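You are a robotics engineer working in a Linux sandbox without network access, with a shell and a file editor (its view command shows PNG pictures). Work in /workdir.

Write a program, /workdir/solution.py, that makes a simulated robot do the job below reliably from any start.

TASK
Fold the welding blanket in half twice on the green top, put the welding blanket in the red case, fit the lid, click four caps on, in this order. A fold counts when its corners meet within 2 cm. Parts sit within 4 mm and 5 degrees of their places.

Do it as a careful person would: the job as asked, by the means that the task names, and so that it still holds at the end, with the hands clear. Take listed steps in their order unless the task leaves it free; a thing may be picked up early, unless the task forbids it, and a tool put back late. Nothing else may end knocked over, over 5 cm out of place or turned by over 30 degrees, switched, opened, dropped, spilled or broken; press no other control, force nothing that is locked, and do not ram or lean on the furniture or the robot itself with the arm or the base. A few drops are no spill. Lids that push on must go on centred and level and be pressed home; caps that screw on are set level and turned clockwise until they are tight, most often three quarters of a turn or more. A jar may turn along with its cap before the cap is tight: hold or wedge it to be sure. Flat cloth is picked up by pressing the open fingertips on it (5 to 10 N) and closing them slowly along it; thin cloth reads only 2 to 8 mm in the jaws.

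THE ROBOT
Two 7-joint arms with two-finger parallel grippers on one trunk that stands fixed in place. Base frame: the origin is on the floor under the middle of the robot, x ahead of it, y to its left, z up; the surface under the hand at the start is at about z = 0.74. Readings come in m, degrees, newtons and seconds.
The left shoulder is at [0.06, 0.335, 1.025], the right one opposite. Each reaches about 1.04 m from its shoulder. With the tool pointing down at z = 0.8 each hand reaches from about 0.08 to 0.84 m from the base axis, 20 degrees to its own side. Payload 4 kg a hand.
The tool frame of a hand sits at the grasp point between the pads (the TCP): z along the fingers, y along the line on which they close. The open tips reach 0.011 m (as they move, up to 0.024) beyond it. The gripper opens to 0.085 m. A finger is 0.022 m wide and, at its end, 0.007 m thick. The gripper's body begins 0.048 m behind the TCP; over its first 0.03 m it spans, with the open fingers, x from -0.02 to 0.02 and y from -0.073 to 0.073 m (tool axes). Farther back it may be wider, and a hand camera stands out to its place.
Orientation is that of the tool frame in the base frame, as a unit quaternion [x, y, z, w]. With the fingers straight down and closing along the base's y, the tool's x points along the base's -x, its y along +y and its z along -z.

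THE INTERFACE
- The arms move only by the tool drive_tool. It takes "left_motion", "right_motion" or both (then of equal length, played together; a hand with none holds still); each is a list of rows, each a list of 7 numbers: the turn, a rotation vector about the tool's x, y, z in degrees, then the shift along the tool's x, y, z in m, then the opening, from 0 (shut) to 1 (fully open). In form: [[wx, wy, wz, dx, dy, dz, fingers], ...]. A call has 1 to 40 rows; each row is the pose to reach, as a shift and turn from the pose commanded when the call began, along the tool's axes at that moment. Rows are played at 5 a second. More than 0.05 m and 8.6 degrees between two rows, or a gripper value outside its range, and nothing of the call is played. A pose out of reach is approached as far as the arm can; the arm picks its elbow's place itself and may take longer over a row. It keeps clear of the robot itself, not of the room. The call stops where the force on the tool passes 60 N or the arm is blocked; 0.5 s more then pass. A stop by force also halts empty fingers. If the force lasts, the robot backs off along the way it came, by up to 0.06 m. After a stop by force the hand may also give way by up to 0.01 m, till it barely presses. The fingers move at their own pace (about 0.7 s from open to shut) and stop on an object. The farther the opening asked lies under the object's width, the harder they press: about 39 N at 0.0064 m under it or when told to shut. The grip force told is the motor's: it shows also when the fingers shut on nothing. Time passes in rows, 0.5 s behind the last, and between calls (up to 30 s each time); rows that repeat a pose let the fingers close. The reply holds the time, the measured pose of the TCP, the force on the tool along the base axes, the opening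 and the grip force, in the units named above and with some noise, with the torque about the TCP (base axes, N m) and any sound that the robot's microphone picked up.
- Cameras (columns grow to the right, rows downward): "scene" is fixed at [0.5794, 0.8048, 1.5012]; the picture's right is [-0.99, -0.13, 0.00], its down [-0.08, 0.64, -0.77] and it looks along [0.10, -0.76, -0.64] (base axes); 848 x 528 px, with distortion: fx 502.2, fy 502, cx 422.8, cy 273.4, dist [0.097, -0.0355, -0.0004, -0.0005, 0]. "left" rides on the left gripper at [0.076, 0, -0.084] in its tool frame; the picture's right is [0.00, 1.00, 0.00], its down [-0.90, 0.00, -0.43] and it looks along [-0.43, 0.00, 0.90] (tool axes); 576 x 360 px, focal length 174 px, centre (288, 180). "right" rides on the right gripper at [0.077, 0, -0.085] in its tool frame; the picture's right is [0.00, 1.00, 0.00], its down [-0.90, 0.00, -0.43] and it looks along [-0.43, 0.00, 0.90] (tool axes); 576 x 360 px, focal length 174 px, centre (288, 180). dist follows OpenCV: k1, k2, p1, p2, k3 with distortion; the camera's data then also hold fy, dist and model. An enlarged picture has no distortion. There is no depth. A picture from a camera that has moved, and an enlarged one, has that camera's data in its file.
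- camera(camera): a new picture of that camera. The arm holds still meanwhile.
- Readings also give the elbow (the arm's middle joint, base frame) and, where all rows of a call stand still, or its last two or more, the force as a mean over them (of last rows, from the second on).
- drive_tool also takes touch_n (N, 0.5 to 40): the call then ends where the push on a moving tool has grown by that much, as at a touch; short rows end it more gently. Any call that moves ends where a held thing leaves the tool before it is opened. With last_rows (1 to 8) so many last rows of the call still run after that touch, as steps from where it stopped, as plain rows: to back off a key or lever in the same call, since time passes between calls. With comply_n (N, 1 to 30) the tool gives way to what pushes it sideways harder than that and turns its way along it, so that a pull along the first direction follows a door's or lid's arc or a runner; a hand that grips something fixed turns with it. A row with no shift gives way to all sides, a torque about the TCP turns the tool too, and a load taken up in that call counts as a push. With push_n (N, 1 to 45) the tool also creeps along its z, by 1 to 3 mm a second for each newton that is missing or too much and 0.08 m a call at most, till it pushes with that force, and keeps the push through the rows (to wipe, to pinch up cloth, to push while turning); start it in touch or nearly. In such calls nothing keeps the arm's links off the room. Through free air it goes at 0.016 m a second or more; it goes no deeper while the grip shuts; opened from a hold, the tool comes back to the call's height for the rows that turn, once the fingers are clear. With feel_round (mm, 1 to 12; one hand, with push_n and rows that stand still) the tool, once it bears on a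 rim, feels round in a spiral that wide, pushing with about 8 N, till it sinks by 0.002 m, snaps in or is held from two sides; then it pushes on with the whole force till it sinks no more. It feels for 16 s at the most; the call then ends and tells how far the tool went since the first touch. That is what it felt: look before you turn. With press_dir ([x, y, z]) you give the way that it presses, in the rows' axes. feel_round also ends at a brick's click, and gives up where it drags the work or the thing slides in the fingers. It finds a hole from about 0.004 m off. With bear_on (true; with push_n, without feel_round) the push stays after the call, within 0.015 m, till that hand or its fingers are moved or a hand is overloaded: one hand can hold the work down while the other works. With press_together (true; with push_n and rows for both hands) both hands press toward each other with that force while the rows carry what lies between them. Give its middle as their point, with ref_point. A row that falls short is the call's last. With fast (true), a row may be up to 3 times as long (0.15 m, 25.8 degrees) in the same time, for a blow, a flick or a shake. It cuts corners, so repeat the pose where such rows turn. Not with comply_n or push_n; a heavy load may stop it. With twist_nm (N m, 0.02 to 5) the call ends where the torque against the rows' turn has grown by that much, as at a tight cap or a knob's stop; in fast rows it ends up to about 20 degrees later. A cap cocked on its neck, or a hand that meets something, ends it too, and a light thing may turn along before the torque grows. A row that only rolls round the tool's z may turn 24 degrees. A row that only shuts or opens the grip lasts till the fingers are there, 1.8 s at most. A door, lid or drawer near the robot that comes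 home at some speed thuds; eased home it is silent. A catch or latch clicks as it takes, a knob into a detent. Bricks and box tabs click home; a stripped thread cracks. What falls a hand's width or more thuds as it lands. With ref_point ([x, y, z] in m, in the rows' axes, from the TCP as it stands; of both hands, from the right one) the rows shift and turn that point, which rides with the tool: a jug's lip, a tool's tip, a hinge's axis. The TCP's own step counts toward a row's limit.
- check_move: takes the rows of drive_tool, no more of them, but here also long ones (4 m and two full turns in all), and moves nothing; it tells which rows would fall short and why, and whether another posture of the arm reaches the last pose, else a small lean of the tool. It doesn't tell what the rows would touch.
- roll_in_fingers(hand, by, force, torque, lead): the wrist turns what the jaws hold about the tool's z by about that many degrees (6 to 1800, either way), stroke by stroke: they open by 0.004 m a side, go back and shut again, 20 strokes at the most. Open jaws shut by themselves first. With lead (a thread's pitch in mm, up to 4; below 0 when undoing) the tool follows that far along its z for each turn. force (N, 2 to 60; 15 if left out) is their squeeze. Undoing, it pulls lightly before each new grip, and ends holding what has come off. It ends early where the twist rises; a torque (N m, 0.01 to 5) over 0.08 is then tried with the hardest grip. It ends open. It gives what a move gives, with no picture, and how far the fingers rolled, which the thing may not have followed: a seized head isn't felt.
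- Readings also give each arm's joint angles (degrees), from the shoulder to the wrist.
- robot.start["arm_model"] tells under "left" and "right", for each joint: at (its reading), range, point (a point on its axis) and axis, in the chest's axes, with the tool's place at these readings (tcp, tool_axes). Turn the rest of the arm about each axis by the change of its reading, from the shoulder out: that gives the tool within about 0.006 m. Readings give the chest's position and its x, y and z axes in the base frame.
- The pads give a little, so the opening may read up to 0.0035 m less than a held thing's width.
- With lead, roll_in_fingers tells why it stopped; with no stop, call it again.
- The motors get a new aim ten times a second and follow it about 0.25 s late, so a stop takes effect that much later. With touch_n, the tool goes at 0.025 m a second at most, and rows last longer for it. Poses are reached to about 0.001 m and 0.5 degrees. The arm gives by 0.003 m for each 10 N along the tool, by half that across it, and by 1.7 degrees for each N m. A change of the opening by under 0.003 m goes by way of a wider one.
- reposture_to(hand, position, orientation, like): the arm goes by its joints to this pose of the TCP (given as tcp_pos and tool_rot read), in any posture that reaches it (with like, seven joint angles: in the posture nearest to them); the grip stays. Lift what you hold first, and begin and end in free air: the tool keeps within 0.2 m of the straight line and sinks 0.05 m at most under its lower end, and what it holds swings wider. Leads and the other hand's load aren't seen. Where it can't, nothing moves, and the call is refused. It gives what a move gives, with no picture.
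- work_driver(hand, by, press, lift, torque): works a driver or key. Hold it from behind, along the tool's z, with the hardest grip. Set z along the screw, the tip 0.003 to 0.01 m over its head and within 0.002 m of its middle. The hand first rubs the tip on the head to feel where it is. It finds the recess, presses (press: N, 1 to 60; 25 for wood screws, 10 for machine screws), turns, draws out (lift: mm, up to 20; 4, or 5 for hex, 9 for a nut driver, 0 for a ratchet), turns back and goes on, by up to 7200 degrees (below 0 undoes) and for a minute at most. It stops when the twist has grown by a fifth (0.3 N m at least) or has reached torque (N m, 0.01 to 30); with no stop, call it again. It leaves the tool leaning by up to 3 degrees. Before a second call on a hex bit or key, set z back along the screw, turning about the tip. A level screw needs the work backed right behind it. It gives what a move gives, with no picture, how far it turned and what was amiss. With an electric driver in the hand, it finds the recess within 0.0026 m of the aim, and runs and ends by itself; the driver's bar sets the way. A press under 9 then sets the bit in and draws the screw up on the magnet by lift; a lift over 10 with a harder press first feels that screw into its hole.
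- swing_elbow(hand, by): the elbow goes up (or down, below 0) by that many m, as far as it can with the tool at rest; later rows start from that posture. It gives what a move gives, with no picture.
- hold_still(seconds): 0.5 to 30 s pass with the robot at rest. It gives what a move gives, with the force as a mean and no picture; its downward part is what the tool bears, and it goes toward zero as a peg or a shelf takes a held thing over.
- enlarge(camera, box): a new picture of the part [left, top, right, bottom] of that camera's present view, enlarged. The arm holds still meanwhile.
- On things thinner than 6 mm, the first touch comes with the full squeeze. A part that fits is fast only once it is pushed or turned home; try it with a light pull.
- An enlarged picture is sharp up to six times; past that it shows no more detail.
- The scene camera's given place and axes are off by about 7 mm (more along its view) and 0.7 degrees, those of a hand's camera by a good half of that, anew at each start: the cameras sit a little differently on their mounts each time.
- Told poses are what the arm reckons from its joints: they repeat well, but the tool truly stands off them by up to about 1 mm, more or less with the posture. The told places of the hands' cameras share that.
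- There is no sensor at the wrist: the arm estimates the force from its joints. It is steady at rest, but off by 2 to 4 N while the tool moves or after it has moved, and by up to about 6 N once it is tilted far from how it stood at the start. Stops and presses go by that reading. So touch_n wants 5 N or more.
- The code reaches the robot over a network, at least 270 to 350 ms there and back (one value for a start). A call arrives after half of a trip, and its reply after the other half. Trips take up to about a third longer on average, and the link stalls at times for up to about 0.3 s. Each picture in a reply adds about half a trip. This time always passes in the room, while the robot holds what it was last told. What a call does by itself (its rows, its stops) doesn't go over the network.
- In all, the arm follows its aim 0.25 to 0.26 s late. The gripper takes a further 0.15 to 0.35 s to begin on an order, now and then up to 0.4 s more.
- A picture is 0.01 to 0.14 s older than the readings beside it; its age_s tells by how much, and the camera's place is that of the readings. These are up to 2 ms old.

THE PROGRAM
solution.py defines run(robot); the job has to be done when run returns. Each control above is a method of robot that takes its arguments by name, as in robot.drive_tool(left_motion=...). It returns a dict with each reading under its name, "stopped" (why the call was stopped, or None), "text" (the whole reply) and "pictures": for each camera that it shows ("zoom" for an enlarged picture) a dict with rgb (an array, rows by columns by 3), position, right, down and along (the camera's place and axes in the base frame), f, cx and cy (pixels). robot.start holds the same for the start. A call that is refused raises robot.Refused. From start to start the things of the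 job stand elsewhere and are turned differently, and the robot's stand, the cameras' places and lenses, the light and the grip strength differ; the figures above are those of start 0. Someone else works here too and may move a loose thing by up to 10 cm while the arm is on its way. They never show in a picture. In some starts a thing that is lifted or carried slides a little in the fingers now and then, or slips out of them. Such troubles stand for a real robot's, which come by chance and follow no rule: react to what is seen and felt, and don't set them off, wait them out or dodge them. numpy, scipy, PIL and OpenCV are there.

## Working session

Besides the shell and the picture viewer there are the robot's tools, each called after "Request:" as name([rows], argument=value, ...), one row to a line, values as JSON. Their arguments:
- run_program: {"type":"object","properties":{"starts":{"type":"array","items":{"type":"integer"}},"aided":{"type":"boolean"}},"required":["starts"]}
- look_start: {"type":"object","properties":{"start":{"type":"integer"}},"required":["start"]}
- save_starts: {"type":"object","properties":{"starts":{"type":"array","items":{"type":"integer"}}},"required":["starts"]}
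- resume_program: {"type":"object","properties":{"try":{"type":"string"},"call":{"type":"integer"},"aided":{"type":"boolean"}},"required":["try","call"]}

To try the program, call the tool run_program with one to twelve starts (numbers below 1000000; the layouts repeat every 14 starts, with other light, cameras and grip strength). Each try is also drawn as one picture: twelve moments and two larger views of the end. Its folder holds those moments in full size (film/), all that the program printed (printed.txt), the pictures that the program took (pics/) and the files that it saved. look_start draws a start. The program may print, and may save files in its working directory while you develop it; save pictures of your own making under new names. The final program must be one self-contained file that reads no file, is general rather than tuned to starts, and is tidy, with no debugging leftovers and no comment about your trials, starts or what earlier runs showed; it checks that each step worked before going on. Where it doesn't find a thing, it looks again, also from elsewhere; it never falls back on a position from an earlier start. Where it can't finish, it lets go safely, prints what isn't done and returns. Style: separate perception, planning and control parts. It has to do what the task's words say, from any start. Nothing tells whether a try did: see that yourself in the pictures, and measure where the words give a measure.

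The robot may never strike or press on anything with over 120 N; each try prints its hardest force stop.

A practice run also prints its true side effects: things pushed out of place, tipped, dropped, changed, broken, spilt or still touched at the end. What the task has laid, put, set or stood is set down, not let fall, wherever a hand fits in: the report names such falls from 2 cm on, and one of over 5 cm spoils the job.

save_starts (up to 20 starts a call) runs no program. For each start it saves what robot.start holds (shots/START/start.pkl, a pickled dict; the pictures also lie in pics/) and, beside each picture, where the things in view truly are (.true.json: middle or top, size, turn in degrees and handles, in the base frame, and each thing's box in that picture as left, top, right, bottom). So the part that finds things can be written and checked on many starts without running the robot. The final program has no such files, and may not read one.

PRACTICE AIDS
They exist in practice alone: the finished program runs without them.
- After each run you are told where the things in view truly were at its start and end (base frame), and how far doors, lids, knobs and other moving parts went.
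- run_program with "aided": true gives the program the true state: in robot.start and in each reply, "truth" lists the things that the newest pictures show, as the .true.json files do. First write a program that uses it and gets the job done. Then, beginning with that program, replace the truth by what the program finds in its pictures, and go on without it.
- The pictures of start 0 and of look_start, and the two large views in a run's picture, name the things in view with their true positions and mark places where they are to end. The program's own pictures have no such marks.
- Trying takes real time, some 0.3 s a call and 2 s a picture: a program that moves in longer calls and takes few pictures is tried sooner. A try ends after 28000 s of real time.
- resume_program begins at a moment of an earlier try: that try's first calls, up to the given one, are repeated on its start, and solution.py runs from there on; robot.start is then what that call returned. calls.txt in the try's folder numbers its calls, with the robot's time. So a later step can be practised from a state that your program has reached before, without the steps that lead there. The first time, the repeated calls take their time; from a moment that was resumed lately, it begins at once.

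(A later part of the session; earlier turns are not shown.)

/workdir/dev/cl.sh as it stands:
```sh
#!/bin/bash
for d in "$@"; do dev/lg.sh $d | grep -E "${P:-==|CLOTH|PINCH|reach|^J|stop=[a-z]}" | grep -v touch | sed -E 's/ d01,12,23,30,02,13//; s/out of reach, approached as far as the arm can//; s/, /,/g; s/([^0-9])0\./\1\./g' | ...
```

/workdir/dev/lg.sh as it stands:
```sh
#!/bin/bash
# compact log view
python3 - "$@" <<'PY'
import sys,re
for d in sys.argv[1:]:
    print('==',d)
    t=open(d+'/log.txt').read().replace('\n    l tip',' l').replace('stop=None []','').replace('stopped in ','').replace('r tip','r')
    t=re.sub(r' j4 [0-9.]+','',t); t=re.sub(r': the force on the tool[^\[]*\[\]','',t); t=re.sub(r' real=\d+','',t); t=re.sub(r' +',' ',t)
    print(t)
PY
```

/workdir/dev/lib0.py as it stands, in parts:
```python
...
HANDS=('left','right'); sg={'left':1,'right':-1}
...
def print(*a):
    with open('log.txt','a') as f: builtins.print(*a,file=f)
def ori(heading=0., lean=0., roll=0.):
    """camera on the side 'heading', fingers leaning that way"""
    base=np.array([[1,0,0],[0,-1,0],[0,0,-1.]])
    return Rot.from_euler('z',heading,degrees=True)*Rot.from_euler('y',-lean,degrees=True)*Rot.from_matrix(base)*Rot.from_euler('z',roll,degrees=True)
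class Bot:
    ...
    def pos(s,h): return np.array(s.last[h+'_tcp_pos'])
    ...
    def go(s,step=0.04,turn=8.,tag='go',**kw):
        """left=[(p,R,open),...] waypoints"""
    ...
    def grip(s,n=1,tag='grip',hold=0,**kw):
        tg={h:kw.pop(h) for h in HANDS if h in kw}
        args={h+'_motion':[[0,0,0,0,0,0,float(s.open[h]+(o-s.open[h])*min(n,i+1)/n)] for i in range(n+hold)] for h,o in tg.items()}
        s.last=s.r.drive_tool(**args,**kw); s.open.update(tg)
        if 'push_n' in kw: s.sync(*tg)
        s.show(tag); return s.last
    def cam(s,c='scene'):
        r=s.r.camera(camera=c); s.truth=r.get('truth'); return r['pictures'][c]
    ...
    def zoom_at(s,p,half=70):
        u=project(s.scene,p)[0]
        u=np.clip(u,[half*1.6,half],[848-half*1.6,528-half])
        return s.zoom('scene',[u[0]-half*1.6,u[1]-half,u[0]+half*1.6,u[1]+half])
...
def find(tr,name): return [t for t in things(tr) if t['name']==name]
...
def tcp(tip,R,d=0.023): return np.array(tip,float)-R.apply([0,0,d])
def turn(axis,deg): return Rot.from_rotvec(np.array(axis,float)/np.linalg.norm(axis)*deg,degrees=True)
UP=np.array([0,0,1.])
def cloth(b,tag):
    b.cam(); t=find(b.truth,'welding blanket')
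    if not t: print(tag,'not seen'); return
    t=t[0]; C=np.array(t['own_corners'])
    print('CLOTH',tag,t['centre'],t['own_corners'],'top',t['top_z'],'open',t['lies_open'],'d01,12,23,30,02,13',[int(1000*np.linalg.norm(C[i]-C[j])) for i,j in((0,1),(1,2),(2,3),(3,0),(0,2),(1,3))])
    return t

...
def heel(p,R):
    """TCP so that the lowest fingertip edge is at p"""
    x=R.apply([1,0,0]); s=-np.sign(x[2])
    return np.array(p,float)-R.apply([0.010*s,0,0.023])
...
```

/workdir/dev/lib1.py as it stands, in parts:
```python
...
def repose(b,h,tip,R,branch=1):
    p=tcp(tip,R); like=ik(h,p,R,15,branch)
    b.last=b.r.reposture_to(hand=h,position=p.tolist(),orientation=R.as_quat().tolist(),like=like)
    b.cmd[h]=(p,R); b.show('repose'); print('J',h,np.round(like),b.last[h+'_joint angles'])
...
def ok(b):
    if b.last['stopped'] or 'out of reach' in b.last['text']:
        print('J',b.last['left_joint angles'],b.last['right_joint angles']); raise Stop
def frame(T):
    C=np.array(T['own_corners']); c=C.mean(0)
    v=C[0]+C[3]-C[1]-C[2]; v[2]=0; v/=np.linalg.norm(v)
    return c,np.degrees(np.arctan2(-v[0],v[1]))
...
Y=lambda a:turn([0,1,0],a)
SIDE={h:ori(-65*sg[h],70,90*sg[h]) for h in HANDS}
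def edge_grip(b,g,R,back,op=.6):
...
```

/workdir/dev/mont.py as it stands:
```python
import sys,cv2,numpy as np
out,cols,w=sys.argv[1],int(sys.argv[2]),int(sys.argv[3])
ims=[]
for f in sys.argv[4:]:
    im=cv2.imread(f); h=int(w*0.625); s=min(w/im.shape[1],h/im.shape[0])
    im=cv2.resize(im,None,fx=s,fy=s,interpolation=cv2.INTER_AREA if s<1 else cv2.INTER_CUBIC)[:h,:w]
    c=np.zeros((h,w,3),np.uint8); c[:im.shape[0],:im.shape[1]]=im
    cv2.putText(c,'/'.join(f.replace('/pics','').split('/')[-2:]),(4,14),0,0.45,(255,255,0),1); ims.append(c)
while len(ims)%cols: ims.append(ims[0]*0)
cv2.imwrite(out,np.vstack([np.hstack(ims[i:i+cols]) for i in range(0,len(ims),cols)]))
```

```bash
cd /workdir && dev/cl.sh runs/010_*; python3 dev/mont.py /tmp/m.png 4 400 $(ls runs/010_start*/pics/*zoom.png)
```

```text
== runs/010_start0
J left [ -5. 24. -33. 86. 18. 66. -31.] [-5.1,24.2,-32.2,85.0,18.1,65.8,-30.0]
J right [-20. 21. -36. 89. 16. 64. -18.] [-18.9,21.7,-32.6,88.6,15.1,63.4,-16.4]
CLOTH slid [.685,-.056,.74] [[.491,.153,.725],[.496,-.247,.718],[.878,-.258,.741],[.881,.143,.741]] top .745 open 1.0 [400,382,401,390,564,548]
J left [-35. 41. -23. 130. 89. -54. 79.] [-36.8,42.1,-24.1,129.4,90.2,-53.6,78.6]
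J right [-48. 43. -22. 123. 108. -59. 68.] [-48.8,43.4,-21.8,121.4,109.5,-59.6,67.7]
[PINCH0] t=49.9 l [.5039 .118 .737 ] F[1.2,4.7,-.6] w .0508 .1 | r [ .5037 -.2123 .7378] F[-1.3,-1.0,-.9] w .0511 .0 |
[PINCH] t=51.9 l [.5006 .1239 .742 ] F[2.0,-1.0,4.1] w .0016 38.9 | r [ .5001 -.218 .7397] F[-3.0,2.5,.8] w .0032 11.7 |
J [-31.0,75.3,-20.0,122.5,77.9,-53.1,111.2] [-46.2,74.5,-21.4,116.5,100.6,-48.1,95.7]
CLOTH F1grip [.684,-.055,.741] [[.487,.15,.752],[.504,-.228,.741],[.877,-.258,.741],[.88,.143,.741]] top .752 open 1.0 [378,374,401,393,564,528]
CLOTH F1drag [.688,-.055,.789] [[.771,.151,.927],[.779,-.229,.911],[.527,-.259,.741],[.516,.141,.741]] top .927 open .69 [380,305,400,315,512,484]
CLOTH F1half [.634,-.055,.783] [[.633,.151,.918],[.64,-.23,.9],[.528,-.259,.741],[.517,.141,.741]] top .918 open .51 [381,196,400,211,458,421]
CLOTH F1laid [.607,-.061,.745] [[.524,.132,.77],[.542,-.249,.758],[.528,-.259,.741],[.517,.141,.741]] top .77 open .48 [381,24,400,31,392,391]
CLOTH F1DONE [.606,-.061,.743] [[.514,.13,.743],[.533,-.255,.743],[.528,-.259,.741],[.517,.141,.741]] top .762 open .49 [385,6,400,11,389,396]
J right [ 36. 41. -23. 124. 83. 79. -73.] [35.0,41.5,-23.3,123.7,83.9,78.4,-73.3]
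[PINCH0] t=91.8 l [.5037 .1006 .7368] F[2.3,3.7,-.5] w .0511 .0 | r [ .5138 -.2478 .7365] F[-1.5,.3,-1.4] w .0511 .0 |
[PINCH] t=93.8 l [.5001 .1087 .7382] F[1.0,2.1,.6] w .0 28.2 | r [ .5027 -.2419 .7389] F[-7.9,-2.7,3.6] w .0 31.6 |
J [-35.1,78.8,-28.6,122.9,74.1,-43.9,116.6] [39.3,66.4,-16.6,119.6,94.3,77.7,-94.2]
CLOTH stop [.606,-.061,.743] [[.514,.13,.743],[.533,-.255,.743],[.528,-.259,.741],[.517,.141,.741]] top .762 open .49 [385,6,400,11,389,396]
== runs/010_start1
J left [-27. 21. -36. 89. 15. 64. -11.] [-25.6,22.0,-32.8,88.3,13.9,63.7,-9.5]
J right [ 4. 26. -30. 82. 19. 68. -37.] [4.5,25.9,-28.1,81.6,18.3,67.3,-34.9]
CLOTH slid [.684,.063,.74] [[.491,.268,.719],[.496,-.132,.72],[.879,-.136,.741],[.878,.265,.741]] top .746 open 1.0 [400,383,401,387,560,551]
J left [-51. 43. -22. 120. 112. -61. 66.] [-51.5,44.1,-22.1,119.2,113.0,-60.8,65.4]
J right [-32. 41. -23. 131. 84. -54. 81.] [-33.3,41.9,-24.0,130.4,85.7,-53.1,80.9]
[PINCH0] t=49.0 l [.504 .2328 .7377] F[-.7,-1.0,-1.1] w .0509 .1 | r [ .5033 -.0974 .7372] F[-1.5,-.3,-2.4] w .0509 .0 |
[PINCH] t=51.0 l [.5004 .2386 .7414] F[-.6,-4.8,3.9] w .0015 37.6 | r [ .5002 -.1018 .7413] F[-1.0,3.2,1.5] w .0019 37.9 |
J [-49.0,74.4,-21.6,114.5,106.0,-48.7,91.4] [-26.8,75.3,-19.4,123.3,73.1,-55.0,113.3]
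CLOTH F1grip [.683,.063,.741] [[.481,.264,.752],[.5,-.116,.745],[.878,-.136,.741],[.876,.265,.741]] top .752 open 1.0 [380,378,401,395,563,535]
CLOTH F1drag [.695,.06,.79] [[.768,.265,.932],[.776,-.117,.915],[.538,-.145,.741],[.525,.255,.741]] top .932 open .68 [382,296,400,309,507,481]
CLOTH F1half [.641,.06,.785] [[.632,.265,.922],[.637,-.118,.905],[.539,-.145,.741],[.525,.255,.741]] top .922 open .5 [383,192,400,210,457,422]
CLOTH F1laid [.615,.053,.746] [[.533,.245,.775],[.549,-.138,.764],[.539,-.145,.741],[.526,.255,.741]] top .775 open .48 [383,26,400,36,391,394]
CLOTH F1DONE [.614,.053,.743] [[.526,.245,.743],[.535,-.152,.741],[.539,-.145,.741],[.526,.255,.741]] top .762 open .49 [397,8,400,10,390,407]
J right [ 47. 46. -21. 106. 74. 84. -64.] [47.5,46.1,-19.3,106.3,74.1,82.1,-63.3]
[PINCH0] t=90.7 l [.5044 .2145 .7373] F[-.3,-2.6,-.9] w .0517 .0 | r [ .5142 -.1391 .7367] F[-.4,-.8,1.0] w .0513 .0 |
[PINCH] t=92.7 l [.4999 .2229 .7382] F[-1.3,-2.9,1.6] w .0 30.2 | r [ .5034 -.1334 .739 ] F[-4.5,-4.7,7.2] w .0 37.1 |
J [-52.4,77.3,-29.0,116.1,106.2,-39.7,92.3] [50.8,66.6,-14.2,103.0,81.2,76.7,-80.3]
CLOTH stop [.614,.053,.743] [[.526,.245,.743],[.535,-.152,.741],[.539,-.145,.741],[.526,.255,.741]] top .762 open .49 [397,8,400,10,390,407]
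```

View /tmp/m.png

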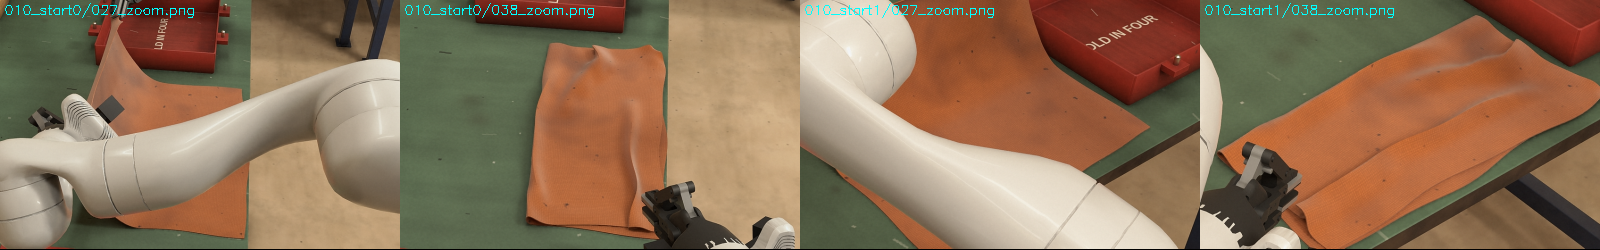

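```bash
cd /workdir && tail -12 runs/010_start1/calls.txt | cut -c1-100; cat > dev/e9.py <<'E'
def job(b,robot):
    T=cloth(b,'now')
    C=np.array(T['own_corners']); yc=C[:,1].mean()
    R=ori(0,10)
    for h in HANDS:
        b.go(**{h:(b.cmd[h][0]+[0,0,.1],)})
        repose(b,h,[.56,yc+sg[h]*.2,.92],R)
    g={h:np.array([.59,yc+sg[h]*.15,.742]) for h in HANDS}
    b.go(**{h:[(heel(g[h]+[0,0,.08],R),R,0),(heel(g[h]+[0,0,.012],R),R,0)] for h in g})
    for h in g:
        b.go(**{h:(heel(g[h]+[0,0,-.015],R),R)},step=0.002,touch_n=6,tag='touch')
    b.go(**{h:(b.cmd[h][0]+[-.04,0,0],R) for h in g},step=.004,push_n=6,press_dir=list(R.inv().apply(-UP)),tag='PINCHslide')
    b.go(**{h:(b.cmd[h][0]+[0,0,.06],R) for h in g},step=.03)
    cloth(b,'slid')
E
cat dev/lib0.py dev/lib1.py dev/e9.py > solution.py
```

```text
23 69.6 s drive_tool
24 69.9 s camera
25 72.7 s drive_tool
26 75.1 s drive_tool
27 75.4 s camera
28 75.9 s enlarge
29 77.4 s drive_tool
30 87.0 s reposture_to
31 88.8 s drive_tool
32 90.7 s drive_tool
33 92.7 s drive_tool
34 93.0 s camera
```

Request:
resume_program(try="010_start1", call=28, aided=true)

```text
start 1: the program crashed; ended at 76 s after 0 calls; force stops 0; side effects: none; picture: runs/011_start1/film.png
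truly, at the start (base frame, m): welding blanket middle [0.775, 0.091, 0.741], its own corners [[0.578, 0.303, 0.741], [0.569, -0.099, 0.741], [0.966, -0.114, 0.741], [0.975, 0.287, 0.741]], 100% lying open; green top top [0.87, 0.1, 0.74], turned -90.0 degrees; blanket case top [0.715, -0.285, 0.744], turned -90.0 degrees; case lid middle [0.76, 0.515, 0.758], turned 0.0 degrees; black cap middle [0.538, 0.43, 0.748], turned -79.0 degrees; black cap middle [0.583, 0.421, 0.748], turned 61.0 degrees; black cap middle [0.583, 0.555, 0.748], turned -127.0 degrees; black cap middle [0.547, 0.373, 0.748], turned 109.0 degrees
truly, at the end (base frame, m): welding blanket middle [0.614, 0.053, 0.743], its own corners [[0.526, 0.245, 0.743], [0.535, -0.152, 0.741], [0.539, -0.145, 0.741], [0.526, 0.255, 0.741]], 49% lying open; green top top [0.87, 0.1, 0.74], turned -90.0 degrees; blanket case top [0.715, -0.285, 0.744], turned -90.0 degrees; case lid middle [0.76, 0.515, 0.758], turned 0.0 degrees; black cap middle [0.538, 0.43, 0.748], turned -79.0 degrees; black cap middle [0.583, 0.421, 0.748], turned 61.0 degrees; black cap middle [0.583, 0.555, 0.748], turned -127.0 degrees; black cap middle [0.547, 0.373, 0.748], turned 109.0 degrees; red case middle [0.715, -0.285, 0.773], turned -90.0 degrees
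Traceback (most recent call last):
  File "solution.py", line 249, in run
    b=Bot(robot); b.scene=robot.start['pictures']['scene']
                          ~~~~~~~~~~~~~~~~~~~~~~~^^^^^^^^^
KeyError: 'scene'
```

```bash
cd /workdir && dev/cl.sh runs/011_*
```

```text
== runs/011_start1Traceback (most recent call last):
  File "<stdin>", line 4, in <module>
FileNotFoundError: [Errno 2] No such file or directory: 'runs/011_start1/log.txt'
```

```bash
cd /workdir && sed -i "s/b.scene=robot.start\['pictures'\]\['scene'\]/b.scene=b.cam()/" dev/lib1.py && cat dev/lib0.py dev/lib1.py dev/e9.py > solution.py
```

```text
(no output)
```

Request:
resume_program(try="010_start1", call=28, aided=true)

```text
start 1: the program ran to its end; ended at 105 s after 12 calls; force stops 0; side effects: none; picture: runs/012_start1/film.png
truly, at the start (base frame, m): welding blanket middle [0.775, 0.091, 0.741], its own corners [[0.578, 0.303, 0.741], [0.569, -0.099, 0.741], [0.966, -0.114, 0.741], [0.975, 0.287, 0.741]], 100% lying open; green top top [0.87, 0.1, 0.74], turned -90.0 degrees; blanket case top [0.715, -0.285, 0.744], turned -90.0 degrees; case lid middle [0.76, 0.515, 0.758], turned 0.0 degrees; black cap middle [0.538, 0.43, 0.748], turned -79.0 degrees; black cap middle [0.583, 0.421, 0.748], turned 61.0 degrees; black cap middle [0.583, 0.555, 0.748], turned -127.0 degrees; black cap middle [0.547, 0.373, 0.748], turned 109.0 degrees
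truly, at the end (base frame, m): welding blanket middle [0.575, 0.053, 0.742], its own corners [[0.485, 0.24, 0.719], [0.498, -0.149, 0.733], [0.5, -0.144, 0.737], [0.494, 0.256, 0.728]], 47% lying open; green top top [0.87, 0.1, 0.74], turned -90.0 degrees; blanket case top [0.715, -0.285, 0.744], turned -90.0 degrees; case lid middle [0.76, 0.515, 0.758], turned 0.0 degrees; black cap middle [0.538, 0.43, 0.748], turned -79.0 degrees; black cap middle [0.583, 0.421, 0.748], turned 61.0 degrees; black cap middle [0.583, 0.555, 0.748], turned -127.0 degrees; black cap middle [0.547, 0.373, 0.748], turned 109.0 degrees; red case middle [0.715, -0.285, 0.773], turned -90.0 degrees
```

```bash
cd /workdir && dev/cl.sh runs/012_*
```

```text
== runs/012_start1
CLOTH now [.614,.053,.743] [[.526,.245,.743],[.535,-.152,.741],[.539,-.145,.741],[.526,.255,.741]] top .762 open .49 [397,8,400,10,390,407]
J left [-10. 28. -30. 95. 21. 52. -28.] [-11.0,28.6,-31.0,94.5,21.4,52.4,-27.7]
J right [ 5. 31. -27. 89. 22. 56. -40.] [3.9,31.4,-28.3,89.0,23.0,55.4,-39.5]
[PINCHslide] t=103.3 l [.5624 .2013 .7431] F[1.4,-.1,5.2] w .0 30.5 | r [ .5621 -.0987 .7432] F[1.1,-1.4,6.2] w .0 30.4 |
CLOTH slid [.575,.053,.742] [[.485,.24,.719],[.498,-.149,.733],[.5,-.144,.737],[.494,.256,.728]] top .761 open .47 [389,6,400,20,384,405]
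```

```bash
cd /workdir && cat > dev/e9.py <<'E'
def job(b,robot):
    T=cloth(b,'now')
    C=np.array(T['own_corners']); yc=C[:,1].mean(); c0=np.array([C[:,0].mean()+.095,yc,.742]); c1=np.array([.72,yc+.015,.742])
    op=OP
    def pose(h,f,z=0):
        ps=90*f; c=c0+(c1-c0)*min(1,f*2.5)
        if op: R=ori(ps-60,30*f) if h=='right' else ori(ps-120,5+25*f)
        else: R=ori(30,30,45-ps) if h=='right' else ori(-55,30,45-ps)
        return tcp(c+turn(UP,ps).apply([0,sg[h]*.125,z]),R,.023 if not op else .011),R
    for h in HANDS:
        b.go(**{h:(b.cmd[h][0]+[0,0,.1],)})
        repose(b,h,[.56,yc+sg[h]*.2,.92],pose(h,0)[1])
    b.go(**{h:[(*pose(h,0,.08),op),(*pose(h,0,.022),op)] for h in HANDS})
    z={}
    for h in HANDS:
        b.go(**{h:pose(h,0,-.015)},step=0.002,touch_n=6,tag='touch'); z[h]=b.pos(h)[2]-pose(h,0)[0][2]
    print('J',z)
    for k in range(3):
        b.go(**{h:[pose(h,(k+j/3)/3,z[h]-.001+(.005*(k+j/3)/3 if op else 0)) for j in(1,2,3)] for h in HANDS},step=.01,turn=3,tag='PINCHslide'); ok(b)
    b.zoom_at(c1,90)
    b.go(**{h:(b.cmd[h][0]+[0,0,.06],) for h in HANDS},step=.03)
    cloth(b,'turned'); b.zoom_at(c1,90)
E
(cat dev/lib0.py dev/lib1.py dev/e9.py; echo OP=0) > solution.py
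```

```text
(no output)
```

Request:
resume_program(try="010_start1", call=28, aided=true)

```text
start 1: the program ran to its end; ended at 116 s after 16 calls; force stops 0; side effects: none; picture: runs/013_start1/film.png
truly, at the start (base frame, m): welding blanket middle [0.775, 0.091, 0.741], its own corners [[0.578, 0.303, 0.741], [0.569, -0.099, 0.741], [0.966, -0.114, 0.741], [0.975, 0.287, 0.741]], 100% lying open; green top top [0.87, 0.1, 0.74], turned -90.0 degrees; blanket case top [0.715, -0.285, 0.744], turned -90.0 degrees; case lid middle [0.76, 0.515, 0.758], turned 0.0 degrees; black cap middle [0.538, 0.43, 0.748], turned -79.0 degrees; black cap middle [0.583, 0.421, 0.748], turned 61.0 degrees; black cap middle [0.583, 0.555, 0.748], turned -127.0 degrees; black cap middle [0.547, 0.373, 0.748], turned 109.0 degrees
truly, at the end (base frame, m): welding blanket middle [0.718, 0.053, 0.743], its own corners [[0.522, -0.028, 0.743], [0.917, -0.035, 0.741], [0.911, -0.03, 0.741], [0.512, -0.027, 0.741]], 47% lying open; green top top [0.87, 0.1, 0.74], turned -90.0 degrees; blanket case top [0.715, -0.285, 0.744], turned -90.0 degrees; case lid middle [0.76, 0.515, 0.758], turned 0.0 degrees; black cap middle [0.538, 0.43, 0.748], turned -79.0 degrees; black cap middle [0.583, 0.421, 0.748], turned 61.0 degrees; black cap middle [0.583, 0.555, 0.748], turned -127.0 degrees; black cap middle [0.547, 0.373, 0.748], turned 109.0 degrees; red case middle [0.715, -0.285, 0.773], turned -90.0 degrees; length of timber middle [1.15, -0.23, 0.759], turned -87.0 degrees
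```

```bash
cd /workdir && (cat dev/lib0.py dev/lib1.py dev/e9.py; echo OP=1) > solution.py
```

```text
(no output)
```

Request:
resume_program(try="010_start1", call=28, aided=true)

```text
start 1: the program ran to its end; ended at 113 s after 12 calls; force stops 0; side effects: weld blanket is still touched; picture: runs/014_start1/film.png
truly, at the start (base frame, m): welding blanket middle [0.775, 0.091, 0.741], its own corners [[0.578, 0.303, 0.741], [0.569, -0.099, 0.741], [0.966, -0.114, 0.741], [0.975, 0.287, 0.741]], 100% lying open; green top top [0.87, 0.1, 0.74], turned -90.0 degrees; blanket case top [0.715, -0.285, 0.744], turned -90.0 degrees; case lid middle [0.76, 0.515, 0.758], turned 0.0 degrees; black cap middle [0.538, 0.43, 0.748], turned -79.0 degrees; black cap middle [0.583, 0.421, 0.748], turned 61.0 degrees; black cap middle [0.583, 0.555, 0.748], turned -127.0 degrees; black cap middle [0.547, 0.373, 0.748], turned 109.0 degrees
truly, at the end (base frame, m): welding blanket middle [0.698, 0.059, 0.743], its own corners [[0.518, 0.165, 0.743], [0.747, -0.154, 0.741], [0.747, -0.146, 0.741], [0.513, 0.175, 0.741]], 48% lying open; green top top [0.87, 0.1, 0.74], turned -90.0 degrees; case lid middle [0.76, 0.515, 0.758], turned 0.0 degrees; black cap middle [0.538, 0.43, 0.748], turned -79.0 degrees; black cap middle [0.583, 0.421, 0.748], turned 61.0 degrees; black cap middle [0.583, 0.555, 0.748], turned -127.0 degrees; black cap middle [0.547, 0.373, 0.748], turned 109.0 degrees; red case middle [0.715, -0.285, 0.773], turned -90.0 degrees; length of timber middle [1.15, -0.23, 0.759], turned -87.0 degrees
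```

```bash
cd /workdir; dev/cl.sh runs/013_* runs/014_*;  python3 dev/mont.py /tmp/m.png 4 400 $(ls runs/01[34]_start*/pics/*zoom.png | grep -v 000_)
```

```text
== runs/013_start1
CLOTH now [.614,.053,.743] [[.526,.245,.743],[.535,-.152,.741],[.539,-.145,.741],[.526,.255,.741]] top .762 open .49 [397,8,400,10,390,407]
J left [-30. 26. -32. 107. -20. 36. 118.] [-31.7,27.6,-33.3,105.7,-18.0,35.7,117.1]
J right [-12. 23. -37. 113. 25. 20. -56.] [-10.9,23.3,-34.5,112.7,22.0,19.1,-51.9]
J {'left': np.float64(.0048814157129579705),'right': np.float64(.005581415712957893)}
[PINCHslide] t=106.8 l [.6412 .1722 .7465] F[-1.3,-1.6,2.7] w .0 30.1 | r [ .7664 -.0457 .7467] F[-2.9,-.1,1.0] w .0 30.6 |
[PINCHslide] t=110.0 l [.6122 .1291 .7472] F[.5,-.7,3.7] w .0 30.3 | r [.8286 .0015 .747 ] F[-2.0,-1.9,2.6] w .0 30.6 |
[PINCHslide] t=113.2 l [.5949 .0667 .7466] F[.4,-.9,5.2] w .0 30.6 | r [.845 .0642 .7458] F[-2.0,-.4,2.9] w .0 30.4 |
CLOTH turned [.718,.053,.743] [[.522,-.028,.743],[.917,-.035,.741],[.911,-.03,.741],[.512,-.027,.741]] top .761 open .47 [395,7,399,10,389,405]
== runs/014_start1
CLOTH now [.614,.053,.743] [[.526,.245,.743],[.535,-.152,.741],[.539,-.145,.741],[.526,.255,.741]] top .762 open .49 [397,8,400,10,390,407]
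J left [ -8. 35. -24. 81. 10. 69. 104.] [-8.6,35.5,-24.9,79.9,10.1,68.8,103.9]
J right [ 7. 37. -23. 77. 15. 70. -92.] [6.8,37.2,-23.4,76.4,15.1,69.5,-91.2]
J {'left': np.float64(.0006418583209908402),'right': np.float64(-9.999999999998899e-05)}
[PINCHslide] t=110.7 l [.6416 .1687 .7311] F[-1.8,-1.6,3.3] w .0851 .3 | r [ .7675 -.0456 .7303] F[-1.2,-1.2,1.5] w .0851 .3 |
[PINCHslide] t=112.2 stop=None ['right hand : row 3 (row 3: joint 4 at its end (1 is at the shoulder); short by .008 m and 2.0 degrees)'] l [.6405 .1612 .7318] F[-.6,-1.5,2.8] w .0851 .2 | r [ .7849 -.039 .7303] F[-.1,-2.2,2.1] w .0851 .5 |
J [-2.0,56.8,-18.9,77.6,1.2,42.7,73.6] [25.4,87.1,-17.1,1.6,26.1,83.6,-50.7]
CLOTH stop [.698,.059,.743] [[.518,.165,.743],[.747,-.154,.741],[.747,-.146,.741],[.513,.175,.741]] top .761 open .48 [392,8,397,11,386,403]
```

View /tmp/m.png

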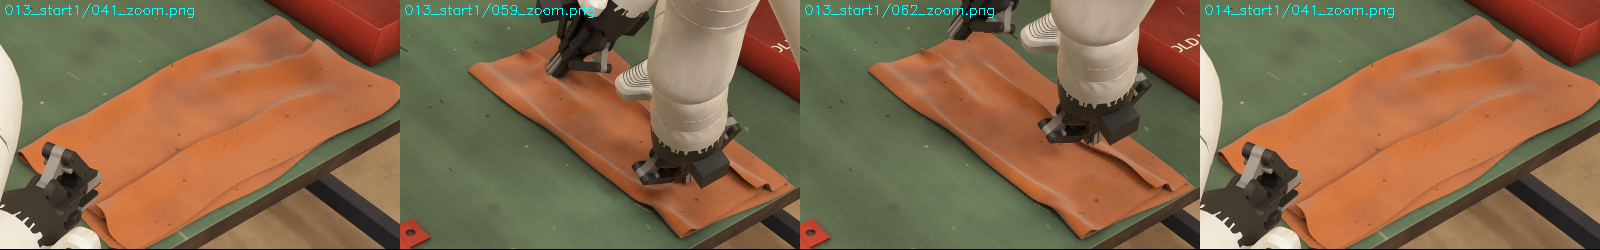

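```bash
cd /workdir && cat > dev/e10.py <<'E'
def slide(b,c0,yaw0,c1,yaw1,loc,hands,first=False):
    """hands: h -> (heading, lean)"""
    def pose(h,f,z=0):
        ps=(yaw1-yaw0)*f; c=c0+(c1-c0)*f
        if abs(yaw1-yaw0)>45: c=c+np.array([.035*np.sin(np.pi*f),0,0])
        R=ori(*hands[h],(yaw1-yaw0)/2-ps)
        return tcp(c+turn(UP,yaw0+ps).apply(loc[h])+[0,0,z],R),R
    if first:
        for h in hands: repose(b,h,[.56,c0[1]+sg[h]*.2,.92],pose(h,0)[1])
    b.go(**{h:[(*pose(h,0,.08),0),(*pose(h,0,.022),0)] for h in hands}); ok(b)
    z={}
    for h in hands:
        b.go(**{h:pose(h,0,-.015)},step=0.002,touch_n=6,tag='touch'); z[h]=b.pos(h)[2]-pose(h,0)[0][2]
    b.go(**{h:[pose(h,f,z[h]-.0015) for f in np.linspace(0,1,10)] for h in hands},step=.012,turn=3.4,tag='slide'); ok(b)
    b.go(**{h:[(b.cmd[h][0]+[0,0,.05],),([.55,c1[1]+sg[h]*.2,.93],)] for h in hands},step=.03); ok(b)
    return cloth(b,'slid')
def lift_lay(b,ys,xt,tag):
    for h in HANDS: repose(b,h,[.5,ys[h]+sg[h]*.03,.93],SIDE[h],-1)
    g={h:np.array([.501,ys[h]-sg[h]*.026,.737]) for h in HANDS}
    edge_grip(b,g,SIDE,{h:np.array([-.01,sg[h]*.06,0]) for h in HANDS},.7)
    T=cloth(b,tag+'grip')
    def pose(h,x,z,a):
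        Rk=Y(a)*SIDE[h]
        return (tcp([x,g[h][1],.741+z],Rk),Rk)
    b.go(**{h:[pose(h,.503,.05,15),pose(h,.52,.2,40),pose(h,xt,.415,50),pose(h,xt-.02,.41,50)] for h in HANDS},step=.025); ok(b)
    b.go(**{h:[pose(h,xt-.015,.385,50),pose(h,xt+.03,.345,55),pose(h,xt+.12,.26,55),pose(h,xt+.205,.19,50)] for h in HANDS},step=.02); ok(b)
    b.go(**{h:[pose(h,xt+.15,.16,50)] for h in HANDS},step=.02); ok(b)
    T=cloth(b,tag+'half'); b.cam('left'); b.cam('right')
    C=np.array(T['own_corners']); lowc=C[np.argsort(C[:,2])[:2]].mean(0); hi=C[np.argsort(C[:,2])[2:]].mean(0)
    x1=lowc[0]+.014
    for h in HANDS: g[h][1]+=lowc[1]-hi[1]
    b.go(**{h:[pose(h,x1+.075,.1,42),pose(h,x1+.02,.045,35),pose(h,x1,.014,25)] for h in HANDS},step=.02); ok(b)
    cloth(b,tag+'laid')
    b.grip(n=1,hold=1,left=0.12,right=0.12)
    b.go(**{h:[(b.cmd[h][0]+[0,sg[h]*.04,.008],),(b.cmd[h][0]+[0,sg[h]*.06,.14],SIDE[h])] for h in HANDS},step=.015); ok(b)
    T=cloth(b,tag+'DONE'); b.zoom_at(T['centre'],70)
    return T
def job(b,robot):
    T=find(robot.start['truth'],'welding blanket')[0]
    yt=find(robot.start['truth'],'green top')[0]['top'][1]
    c,yaw=frame(T); yc=yt-.02
    T=slide(b,c,yaw,np.array([.687,yc,.741]),0,{h:[-.08,sg[h]*.13,0] for h in HANDS},{h:(0,10) for h in HANDS},True)
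    C=np.array(T['own_corners']); ys={'left':C[0,1],'right':C[1,1]}
    T=lift_lay(b,ys,.55,'F1')
    c,yaw=frame(T); c=c+turn(UP,yaw).apply([.097,0,0]); c[2]=.741
    T=slide(b,c,yaw,np.array([.688,yc,.741]),90,{h:[0,sg[h]*.125,0] for h in HANDS},{'left':(-55,30),'right':(30,30)},True)
    b.zoom_at(T['centre'],70)
    C=np.array(T['own_corners']); O=np.array(T['corners']); print('outline',O.tolist())
    ys={'left':O[O[:,0]<.68][:,1].max(),'right':C[[0,3],1].mean()}
    T=lift_lay(b,ys,.55,'F2')
E
cat dev/lib0.py dev/lib1.py dev/e10.py > solution.py
```

```text
(no output)
```

Request:
run_program(starts=[0,1,3,8], aided=true)

```text
start 0: the program ran to its end; ended at 155 s after 54 calls; force stops 0; side effects: none; picture: runs/015_start0/film.png
truly, at the start (base frame, m): welding blanket middle [0.734, -0.071, 0.741], its own corners [[0.535, 0.14, 0.741], [0.529, -0.262, 0.741], [0.926, -0.275, 0.741], [0.933, 0.126, 0.741]], 100% lying open; green top top [0.87, -0.05, 0.74], turned -90.0 degrees; blanket case top [0.715, -0.435, 0.744], turned -90.0 degrees; case lid middle [0.758, 0.323, 0.758], turned 92.0 degrees; black cap middle [0.551, 0.202, 0.748], turned -95.0 degrees; black cap middle [0.547, 0.325, 0.748], turned 1.0 degrees; black cap middle [0.554, 0.252, 0.748], turned -32.0 degrees; black cap middle [0.568, 0.399, 0.748], turned 9.0 degrees; red case middle [0.715, -0.435, 0.773], turned -90.0 degrees
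truly, at the end (base frame, m): welding blanket middle [0.636, -0.094, 0.745], its own corners [[0.572, -0.17, 0.749], [0.581, -0.152, 0.741], [0.555, -0.184, 0.741], [0.573, -0.178, 0.745]], 28% lying open; green top top [0.87, -0.05, 0.74], turned -90.0 degrees; blanket case top [0.711, -0.448, 0.744], turned -86.0 degrees; case lid middle [0.758, 0.323, 0.758], turned 92.0 degrees; black cap middle [0.561, 0.213, 0.748], turned -108.0 degrees; black cap middle [0.547, 0.325, 0.748], turned 1.0 degrees; black cap middle [0.554, 0.252, 0.748], turned -32.0 degrees; black cap middle [0.568, 0.399, 0.748], turned 9.0 degrees; red case middle [0.711, -0.448, 0.773], turned -86.0 degrees

start 1: the program ran to its end; ended at 70 s after 23 calls; force stops 1, the hardest at 71 N; side effects: blanket case is still touched; weld blanket is still touched; picture: runs/015_start1/film.png
truly, at the start (base frame, m): welding blanket middle [0.775, 0.091, 0.741], its own corners [[0.578, 0.303, 0.741], [0.569, -0.099, 0.741], [0.966, -0.114, 0.741], [0.975, 0.287, 0.741]], 100% lying open; green top top [0.87, 0.1, 0.74], turned -90.0 degrees; blanket case top [0.715, -0.285, 0.744], turned -90.0 degrees; case lid middle [0.76, 0.515, 0.758], turned 0.0 degrees; black cap middle [0.538, 0.43, 0.748], turned -79.0 degrees; black cap middle [0.583, 0.421, 0.748], turned 61.0 degrees; black cap middle [0.583, 0.555, 0.748], turned -127.0 degrees; black cap middle [0.547, 0.373, 0.748], turned 109.0 degrees
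truly, at the end (base frame, m): welding blanket middle [0.637, 0.065, 0.748], its own corners [[0.582, 0.261, 0.775], [0.602, -0.131, 0.812], [0.557, -0.129, 0.741], [0.579, 0.259, 0.741]], 50% lying open; green top top [0.87, 0.1, 0.74], turned -90.0 degrees; blanket case top [0.715, -0.285, 0.744], turned -90.0 degrees; case lid middle [0.76, 0.515, 0.758], turned 0.0 degrees; black cap middle [0.538, 0.43, 0.748], turned -79.0 degrees; black cap middle [0.583, 0.421, 0.748], turned 61.0 degrees; black cap middle [0.583, 0.555, 0.748], turned -127.0 degrees; black cap middle [0.547, 0.373, 0.748], turned 109.0 degrees; red case middle [0.715, -0.285, 0.773], turned -90.0 degrees

start 3: the program ran to its end; ended at 70 s after 23 calls; force stops 1, the hardest at 71 N; side effects: blanket case is still touched; weld blanket is still touched; picture: runs/015_start3/film.png
truly, at the start (base frame, m): welding blanket middle [0.76, 0.0, 0.741], its own corners [[0.55, 0.2, 0.741], [0.563, -0.201, 0.741], [0.961, -0.194, 0.741], [0.948, 0.207, 0.741]], 100% lying open; green top top [0.87, 0.0, 0.74], turned -90.0 degrees; blanket case top [0.715, -0.385, 0.744], turned -90.0 degrees; case lid middle [0.761, 0.382, 0.758], turned -86.0 degrees; black cap middle [0.566, 0.231, 0.748], turned 158.0 degrees; black cap middle [0.544, 0.284, 0.748], turned 124.0 degrees; black cap middle [0.531, 0.501, 0.748], turned 142.0 degrees; black cap middle [0.568, 0.396, 0.748], turned -152.0 degrees; red case middle [0.715, -0.385, 0.773], turned -90.0 degrees
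truly, at the end (base frame, m): welding blanket middle [0.659, -0.026, 0.747], its own corners [[0.582, 0.173, 0.778], [0.604, -0.219, 0.811], [0.586, -0.216, 0.741], [0.553, 0.172, 0.741]], 53% lying open; green top top [0.87, 0.0, 0.74], turned -90.0 degrees; blanket case top [0.715, -0.385, 0.744], turned -90.0 degrees; case lid middle [0.761, 0.382, 0.758], turned -86.0 degrees; black cap middle [0.567, 0.231, 0.748], turned 158.0 degrees; black cap middle [0.544, 0.284, 0.748], turned 124.0 degrees; black cap middle [0.531, 0.501, 0.748], turned 142.0 degrees; red case middle [0.715, -0.385, 0.773], turned -90.0 degrees

start 8: the program ran to its end; ended at 66 s after 18 calls; force stops 0; side effects: weld blanket is still touched; picture: runs/015_start8/film.png
truly, at the start (base frame, m): welding blanket middle [0.738, -0.114, 0.741], its own corners [[0.53, 0.087, 0.741], [0.542, -0.314, 0.741], [0.939, -0.309, 0.741], [0.927, 0.093, 0.741]], 100% lying open; green top top [0.87, -0.1, 0.74], turned -90.0 degrees; blanket case top [0.715, -0.485, 0.744], turned -90.0 degrees; case lid middle [0.765, 0.308, 0.758], turned -170.0 degrees; black cap middle [0.56, 0.137, 0.748], turned -68.0 degrees; black cap middle [0.554, 0.212, 0.748], turned 72.0 degrees; black cap middle [0.578, 0.337, 0.748], turned -155.0 degrees; black cap middle [0.541, 0.418, 0.748], turned -119.0 degrees; red case middle [0.715, -0.485, 0.773], turned -90.0 degrees
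truly, at the end (base frame, m): welding blanket middle [0.706, -0.127, 0.797], its own corners [[0.756, 0.082, 0.946], [0.746, -0.313, 0.953], [0.563, -0.328, 0.741], [0.556, 0.068, 0.741]], 56% lying open; green top top [0.87, -0.1, 0.74], turned -90.0 degrees; blanket case top [0.715, -0.485, 0.744], turned -90.0 degrees; case lid middle [0.765, 0.308, 0.758], turned -170.0 degrees; black cap middle [0.56, 0.137, 0.748], turned -68.0 degrees; black cap middle [0.554, 0.212, 0.748], turned 72.0 degrees; black cap middle [0.578, 0.337, 0.748], turned -155.0 degrees; black cap middle [0.541, 0.418, 0.748], turned -119.0 degrees; red case middle [0.715, -0.485, 0.773], turned -90.0 degrees; leaflet middle [1.105, 0.294, 0.873], turned -89.0 degrees
```

```bash
cd /workdir && P='==|CLOTH|PINCH\]|reach|stop=[a-z]' dev/cl.sh runs/015_*; python3 dev/mont.py /tmp/m.png 3 400 $(ls runs/015_start*/pics/*zoom.png)
```

```text
== runs/015_start0
CLOTH slid [.691,-.072,.74] [[.492,.134,.73],[.496,-.266,.727],[.886,-.272,.741],[.884,.129,.741]] top .745 open 1.0 [400,390,401,392,565,553]
[PINCH] t=55.1 l [.5005 .1034 .7414] F[.9,.3,3.9] w .002 38.7 | r [ .4998 -.2367 .7401] F[-4.4,2.6,3.6] w .0016 39.1 |
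CLOTH F1grip [.69,-.072,.741] [[.488,.131,.752],[.49,-.264,.75],[.885,-.272,.741],[.884,.129,.741]] top .752 open 1.0 [395,395,401,396,565,556]
CLOTH F1half [.664,-.073,.781] [[.7,.133,.917],[.702,-.265,.916],[.577,-.268,.741],[.547,.122,.741]] top .917 open .53 [398,215,391,233,454,452]
CLOTH F1laid [.633,-.076,.744] [[.57,.125,.77],[.578,-.274,.779],[.577,-.268,.741],[.548,.122,.741]] top .779 open .51 [399,38,391,36,394,398]
CLOTH F1DONE [.632,-.076,.742] [[.558,.125,.743],[.566,-.272,.745],[.577,-.268,.741],[.548,.122,.741]] top .757 open .51 [397,12,391,10,393,394]
CLOTH slid [.694,-.1,.742] [[.488,-.16,.747],[.885,-.18,.743],[.881,-.2,.741],[.492,-.163,.737]] top .757 open .51 [397,20,390,11,395,393]
[PINCH] t=131.1 l [ .5008 -.0196 .743 ] F[2.2,-3.0,6.2] w .0023 38.8 | r [ .5 -.1295 .7422] F[-4.3,5.7,6.6] w .0029 39.2 |
CLOTH F2grip [.691,-.101,.743] [[.486,-.158,.754],[.884,-.179,.743],[.881,-.199,.741],[.491,-.162,.753]] top .758 open .52 [398,20,391,6,397,393]
CLOTH F2half [.672,-.106,.784] [[.701,-.159,.92],[.592,-.177,.741],[.566,-.208,.741],[.702,-.163,.917]] top .923 open .28 [210,40,226,5,229,208]
CLOTH F2laid [.642,-.116,.746] [[.585,-.191,.773],[.591,-.177,.741],[.565,-.209,.741],[.588,-.195,.771]] top .777 open .28 [35,41,40,5,41,35]
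CLOTH F2DONE [.636,-.094,.745] [[.572,-.17,.749],[.581,-.152,.741],[.555,-.184,.741],[.573,-.178,.745]] top .766 open .28 [21,41,19,8,23,27]
== runs/015_start1
CLOTH slid [.691,.077,.74] [[.493,.284,.731],[.496,-.117,.727],[.886,-.123,.741],[.886,.277,.741]] top .745 open 1.0 [401,390,400,393,565,554]
[PINCH] t=53.2 l [.5005 .2541 .7414] F[-2.9,-3.5,7.0] w .0019 38.0 | r [ .5001 -.0878 .7396] F[-1.9,3.0,-.8] w .0019 37.7 |
CLOTH F1grip [.69,.076,.741] [[.49,.281,.751],[.491,-.114,.749],[.884,-.124,.741],[.885,.277,.741]] top .751 open 1.0 [395,393,401,395,565,555]
CLOTH F1half [.666,.072,.781] [[.702,.283,.915],[.701,-.114,.916],[.557,-.129,.741],[.578,.26,.741]] top .916 open .53 [397,227,389,214,470,430]
[go] t=69.5 stop=row 10 (right hand): the force on the tool passed its limit ['stops so far: 1,the hardest at 71 N'] l [.5854 .2332 .7607] F[.3,-4.4,-.3] w .0015 37.7 | r [ .6064 -.1067 .7964] F[-1.4,2.8,-1.9] w .0015 37.6 |
CLOTH stop [.637,.065,.748] [[.582,.261,.775],[.602,-.131,.812],[.557,-.129,.741],[.579,.259,.741]] top .812 open .5 [394,84,388,34,392,397]
== runs/015_start3
CLOTH slid [.69,-.022,.74] [[.492,.184,.729],[.496,-.217,.727],[.886,-.22,.741],[.884,.179,.741]] top .745 open 1.0 [401,390,399,392,564,554]
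[PINCH] t=53.1 l [.5007 .1542 .7414] F[1.1,-2.7,5.0] w .0019 35.7 | r [ .5003 -.1881 .7394] F[-2.7,2.4,2.8] w .0015 34.7 |
CLOTH F1grip [.69,-.022,.741] [[.489,.181,.752],[.491,-.213,.749],[.885,-.221,.741],[.884,.179,.741]] top .752 open 1.0 [394,394,400,395,564,555]
CLOTH F1half [.685,-.023,.781] [[.7,.182,.916],[.701,-.213,.915],[.586,-.216,.741],[.552,.172,.741]] top .916 open .55 [395,208,389,229,449,447]
[go] t=69.7 stop=row 10 (right hand): the force on the tool passed its limit ['stops so far: 1,the hardest at 71 N'] l [.5874 .1456 .7629] F[2.0,-1.2,-1.0] w .0015 35.7 | r [ .608 -.1953 .7964] F[-3.5,1.9,-.9] w .0015 35.6 |
CLOTH stop [.659,-.026,.747] [[.582,.173,.778],[.604,-.219,.811],[.586,-.216,.741],[.553,.172,.741]] top .811 open .53 [394,72,389,47,390,400]
== runs/015_start8
CLOTH slid [.691,-.123,.74] [[.492,.083,.729],[.496,-.317,.727],[.886,-.322,.741],[.885,.079,.741]] top .745 open 1.0 [400,390,401,393,565,555]
[PINCH] t=54.8 l [.5012 .0526 .7423] F[2.1,-2.5,7.8] w .0021 37.5 | r [ .4998 -.2872 .7395] F[-9.1,2.1,4.6] w .0021 37.9 |
CLOTH F1grip [.688,-.124,.741] [[.489,.08,.752],[.488,-.313,.75],[.883,-.324,.741],[.883,.077,.741]] top .752 open 1.0 [393,395,401,394,564,555]
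[go] t=65.3 stop=None ['right hand : row 19 (row 19: joint 4 at its end (1 is at the shoulder); short by .01 m and .0 degrees)'] l [.7543 .0545 .9306] F[-.2,-2.7,.5] w .0016 37.8 | r [ .7464 -.2865 .9362] F[-3.9,2.0,1.7] w .0016 37.5 |
CLOTH stop [.706,-.127,.797] [[.756,.082,.946],[.746,-.313,.953],[.563,-.328,.741],[.556,.068,.741]] top .953 open .56 [395,280,396,286,497,475]
```

View /tmp/m.png

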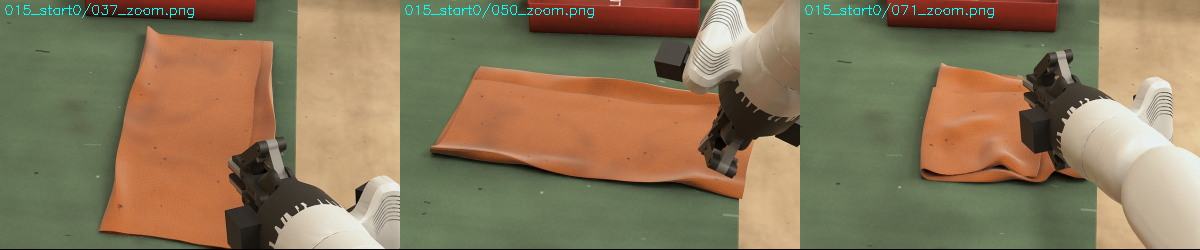

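```bash
cd /workdir && python3 - <<'E'
s=open('dev/e10.py').read()
a=s.index("    b.go(**{h:[pose(h,.503,.05,15)"); z=s.index("    T=cloth(b,tag+'half')")
s=s[:a]+"""    b.go(**{h:[pose(h,.503,.05,15),pose(h,.50,.2,40),pose(h,.485,.40,50),pose(h,.47,.405,50),pose(h,.47,.405,50),pose(h,.47,.29,45)] for h in HANDS},step=.025); ok(b)
    b.go(**{h:[pose(h,.53,.28,45),pose(h,.63,.23,42),pose(h,xt+.228,.185,35)] for h in HANDS},step=.018); ok(b)
    T=cloth(b,tag+'drag'); C=np.array(T['own_corners']); e=xt-C[np.argsort(C[:,2])[:2],0].min()
    if e>.002: b.go(**{h:[pose(h,xt+.228+e/2,.185+e/2,35)] for h in HANDS},step=.005); ok(b)
    b.go(**{h:[pose(h,xt+.18,.18,42),pose(h,xt+.13,.145,42)] for h in HANDS},step=.02); ok(b)
"""+s[z:]
s=s.replace("pose(h,x1+.075,.1,42),pose(h,x1+.02,.045,35),pose(h,x1,.014,25)","pose(h,x1+.06,.095,35),pose(h,x1+.015,.045,22),pose(h,x1,.012,8)").replace("ys,.55,","ys,.52,")
s="SIDE={h:ori(-58*sg[h],70,90*sg[h]) for h in HANDS}\n"+s
s=s.replace("    T=cloth(b,tag+'grip')\n","")
open('dev/e10.py','w').write(s)
E
cat dev/lib0.py dev/lib1.py dev/e10.py > solution.py
```

```text
(no output)
```

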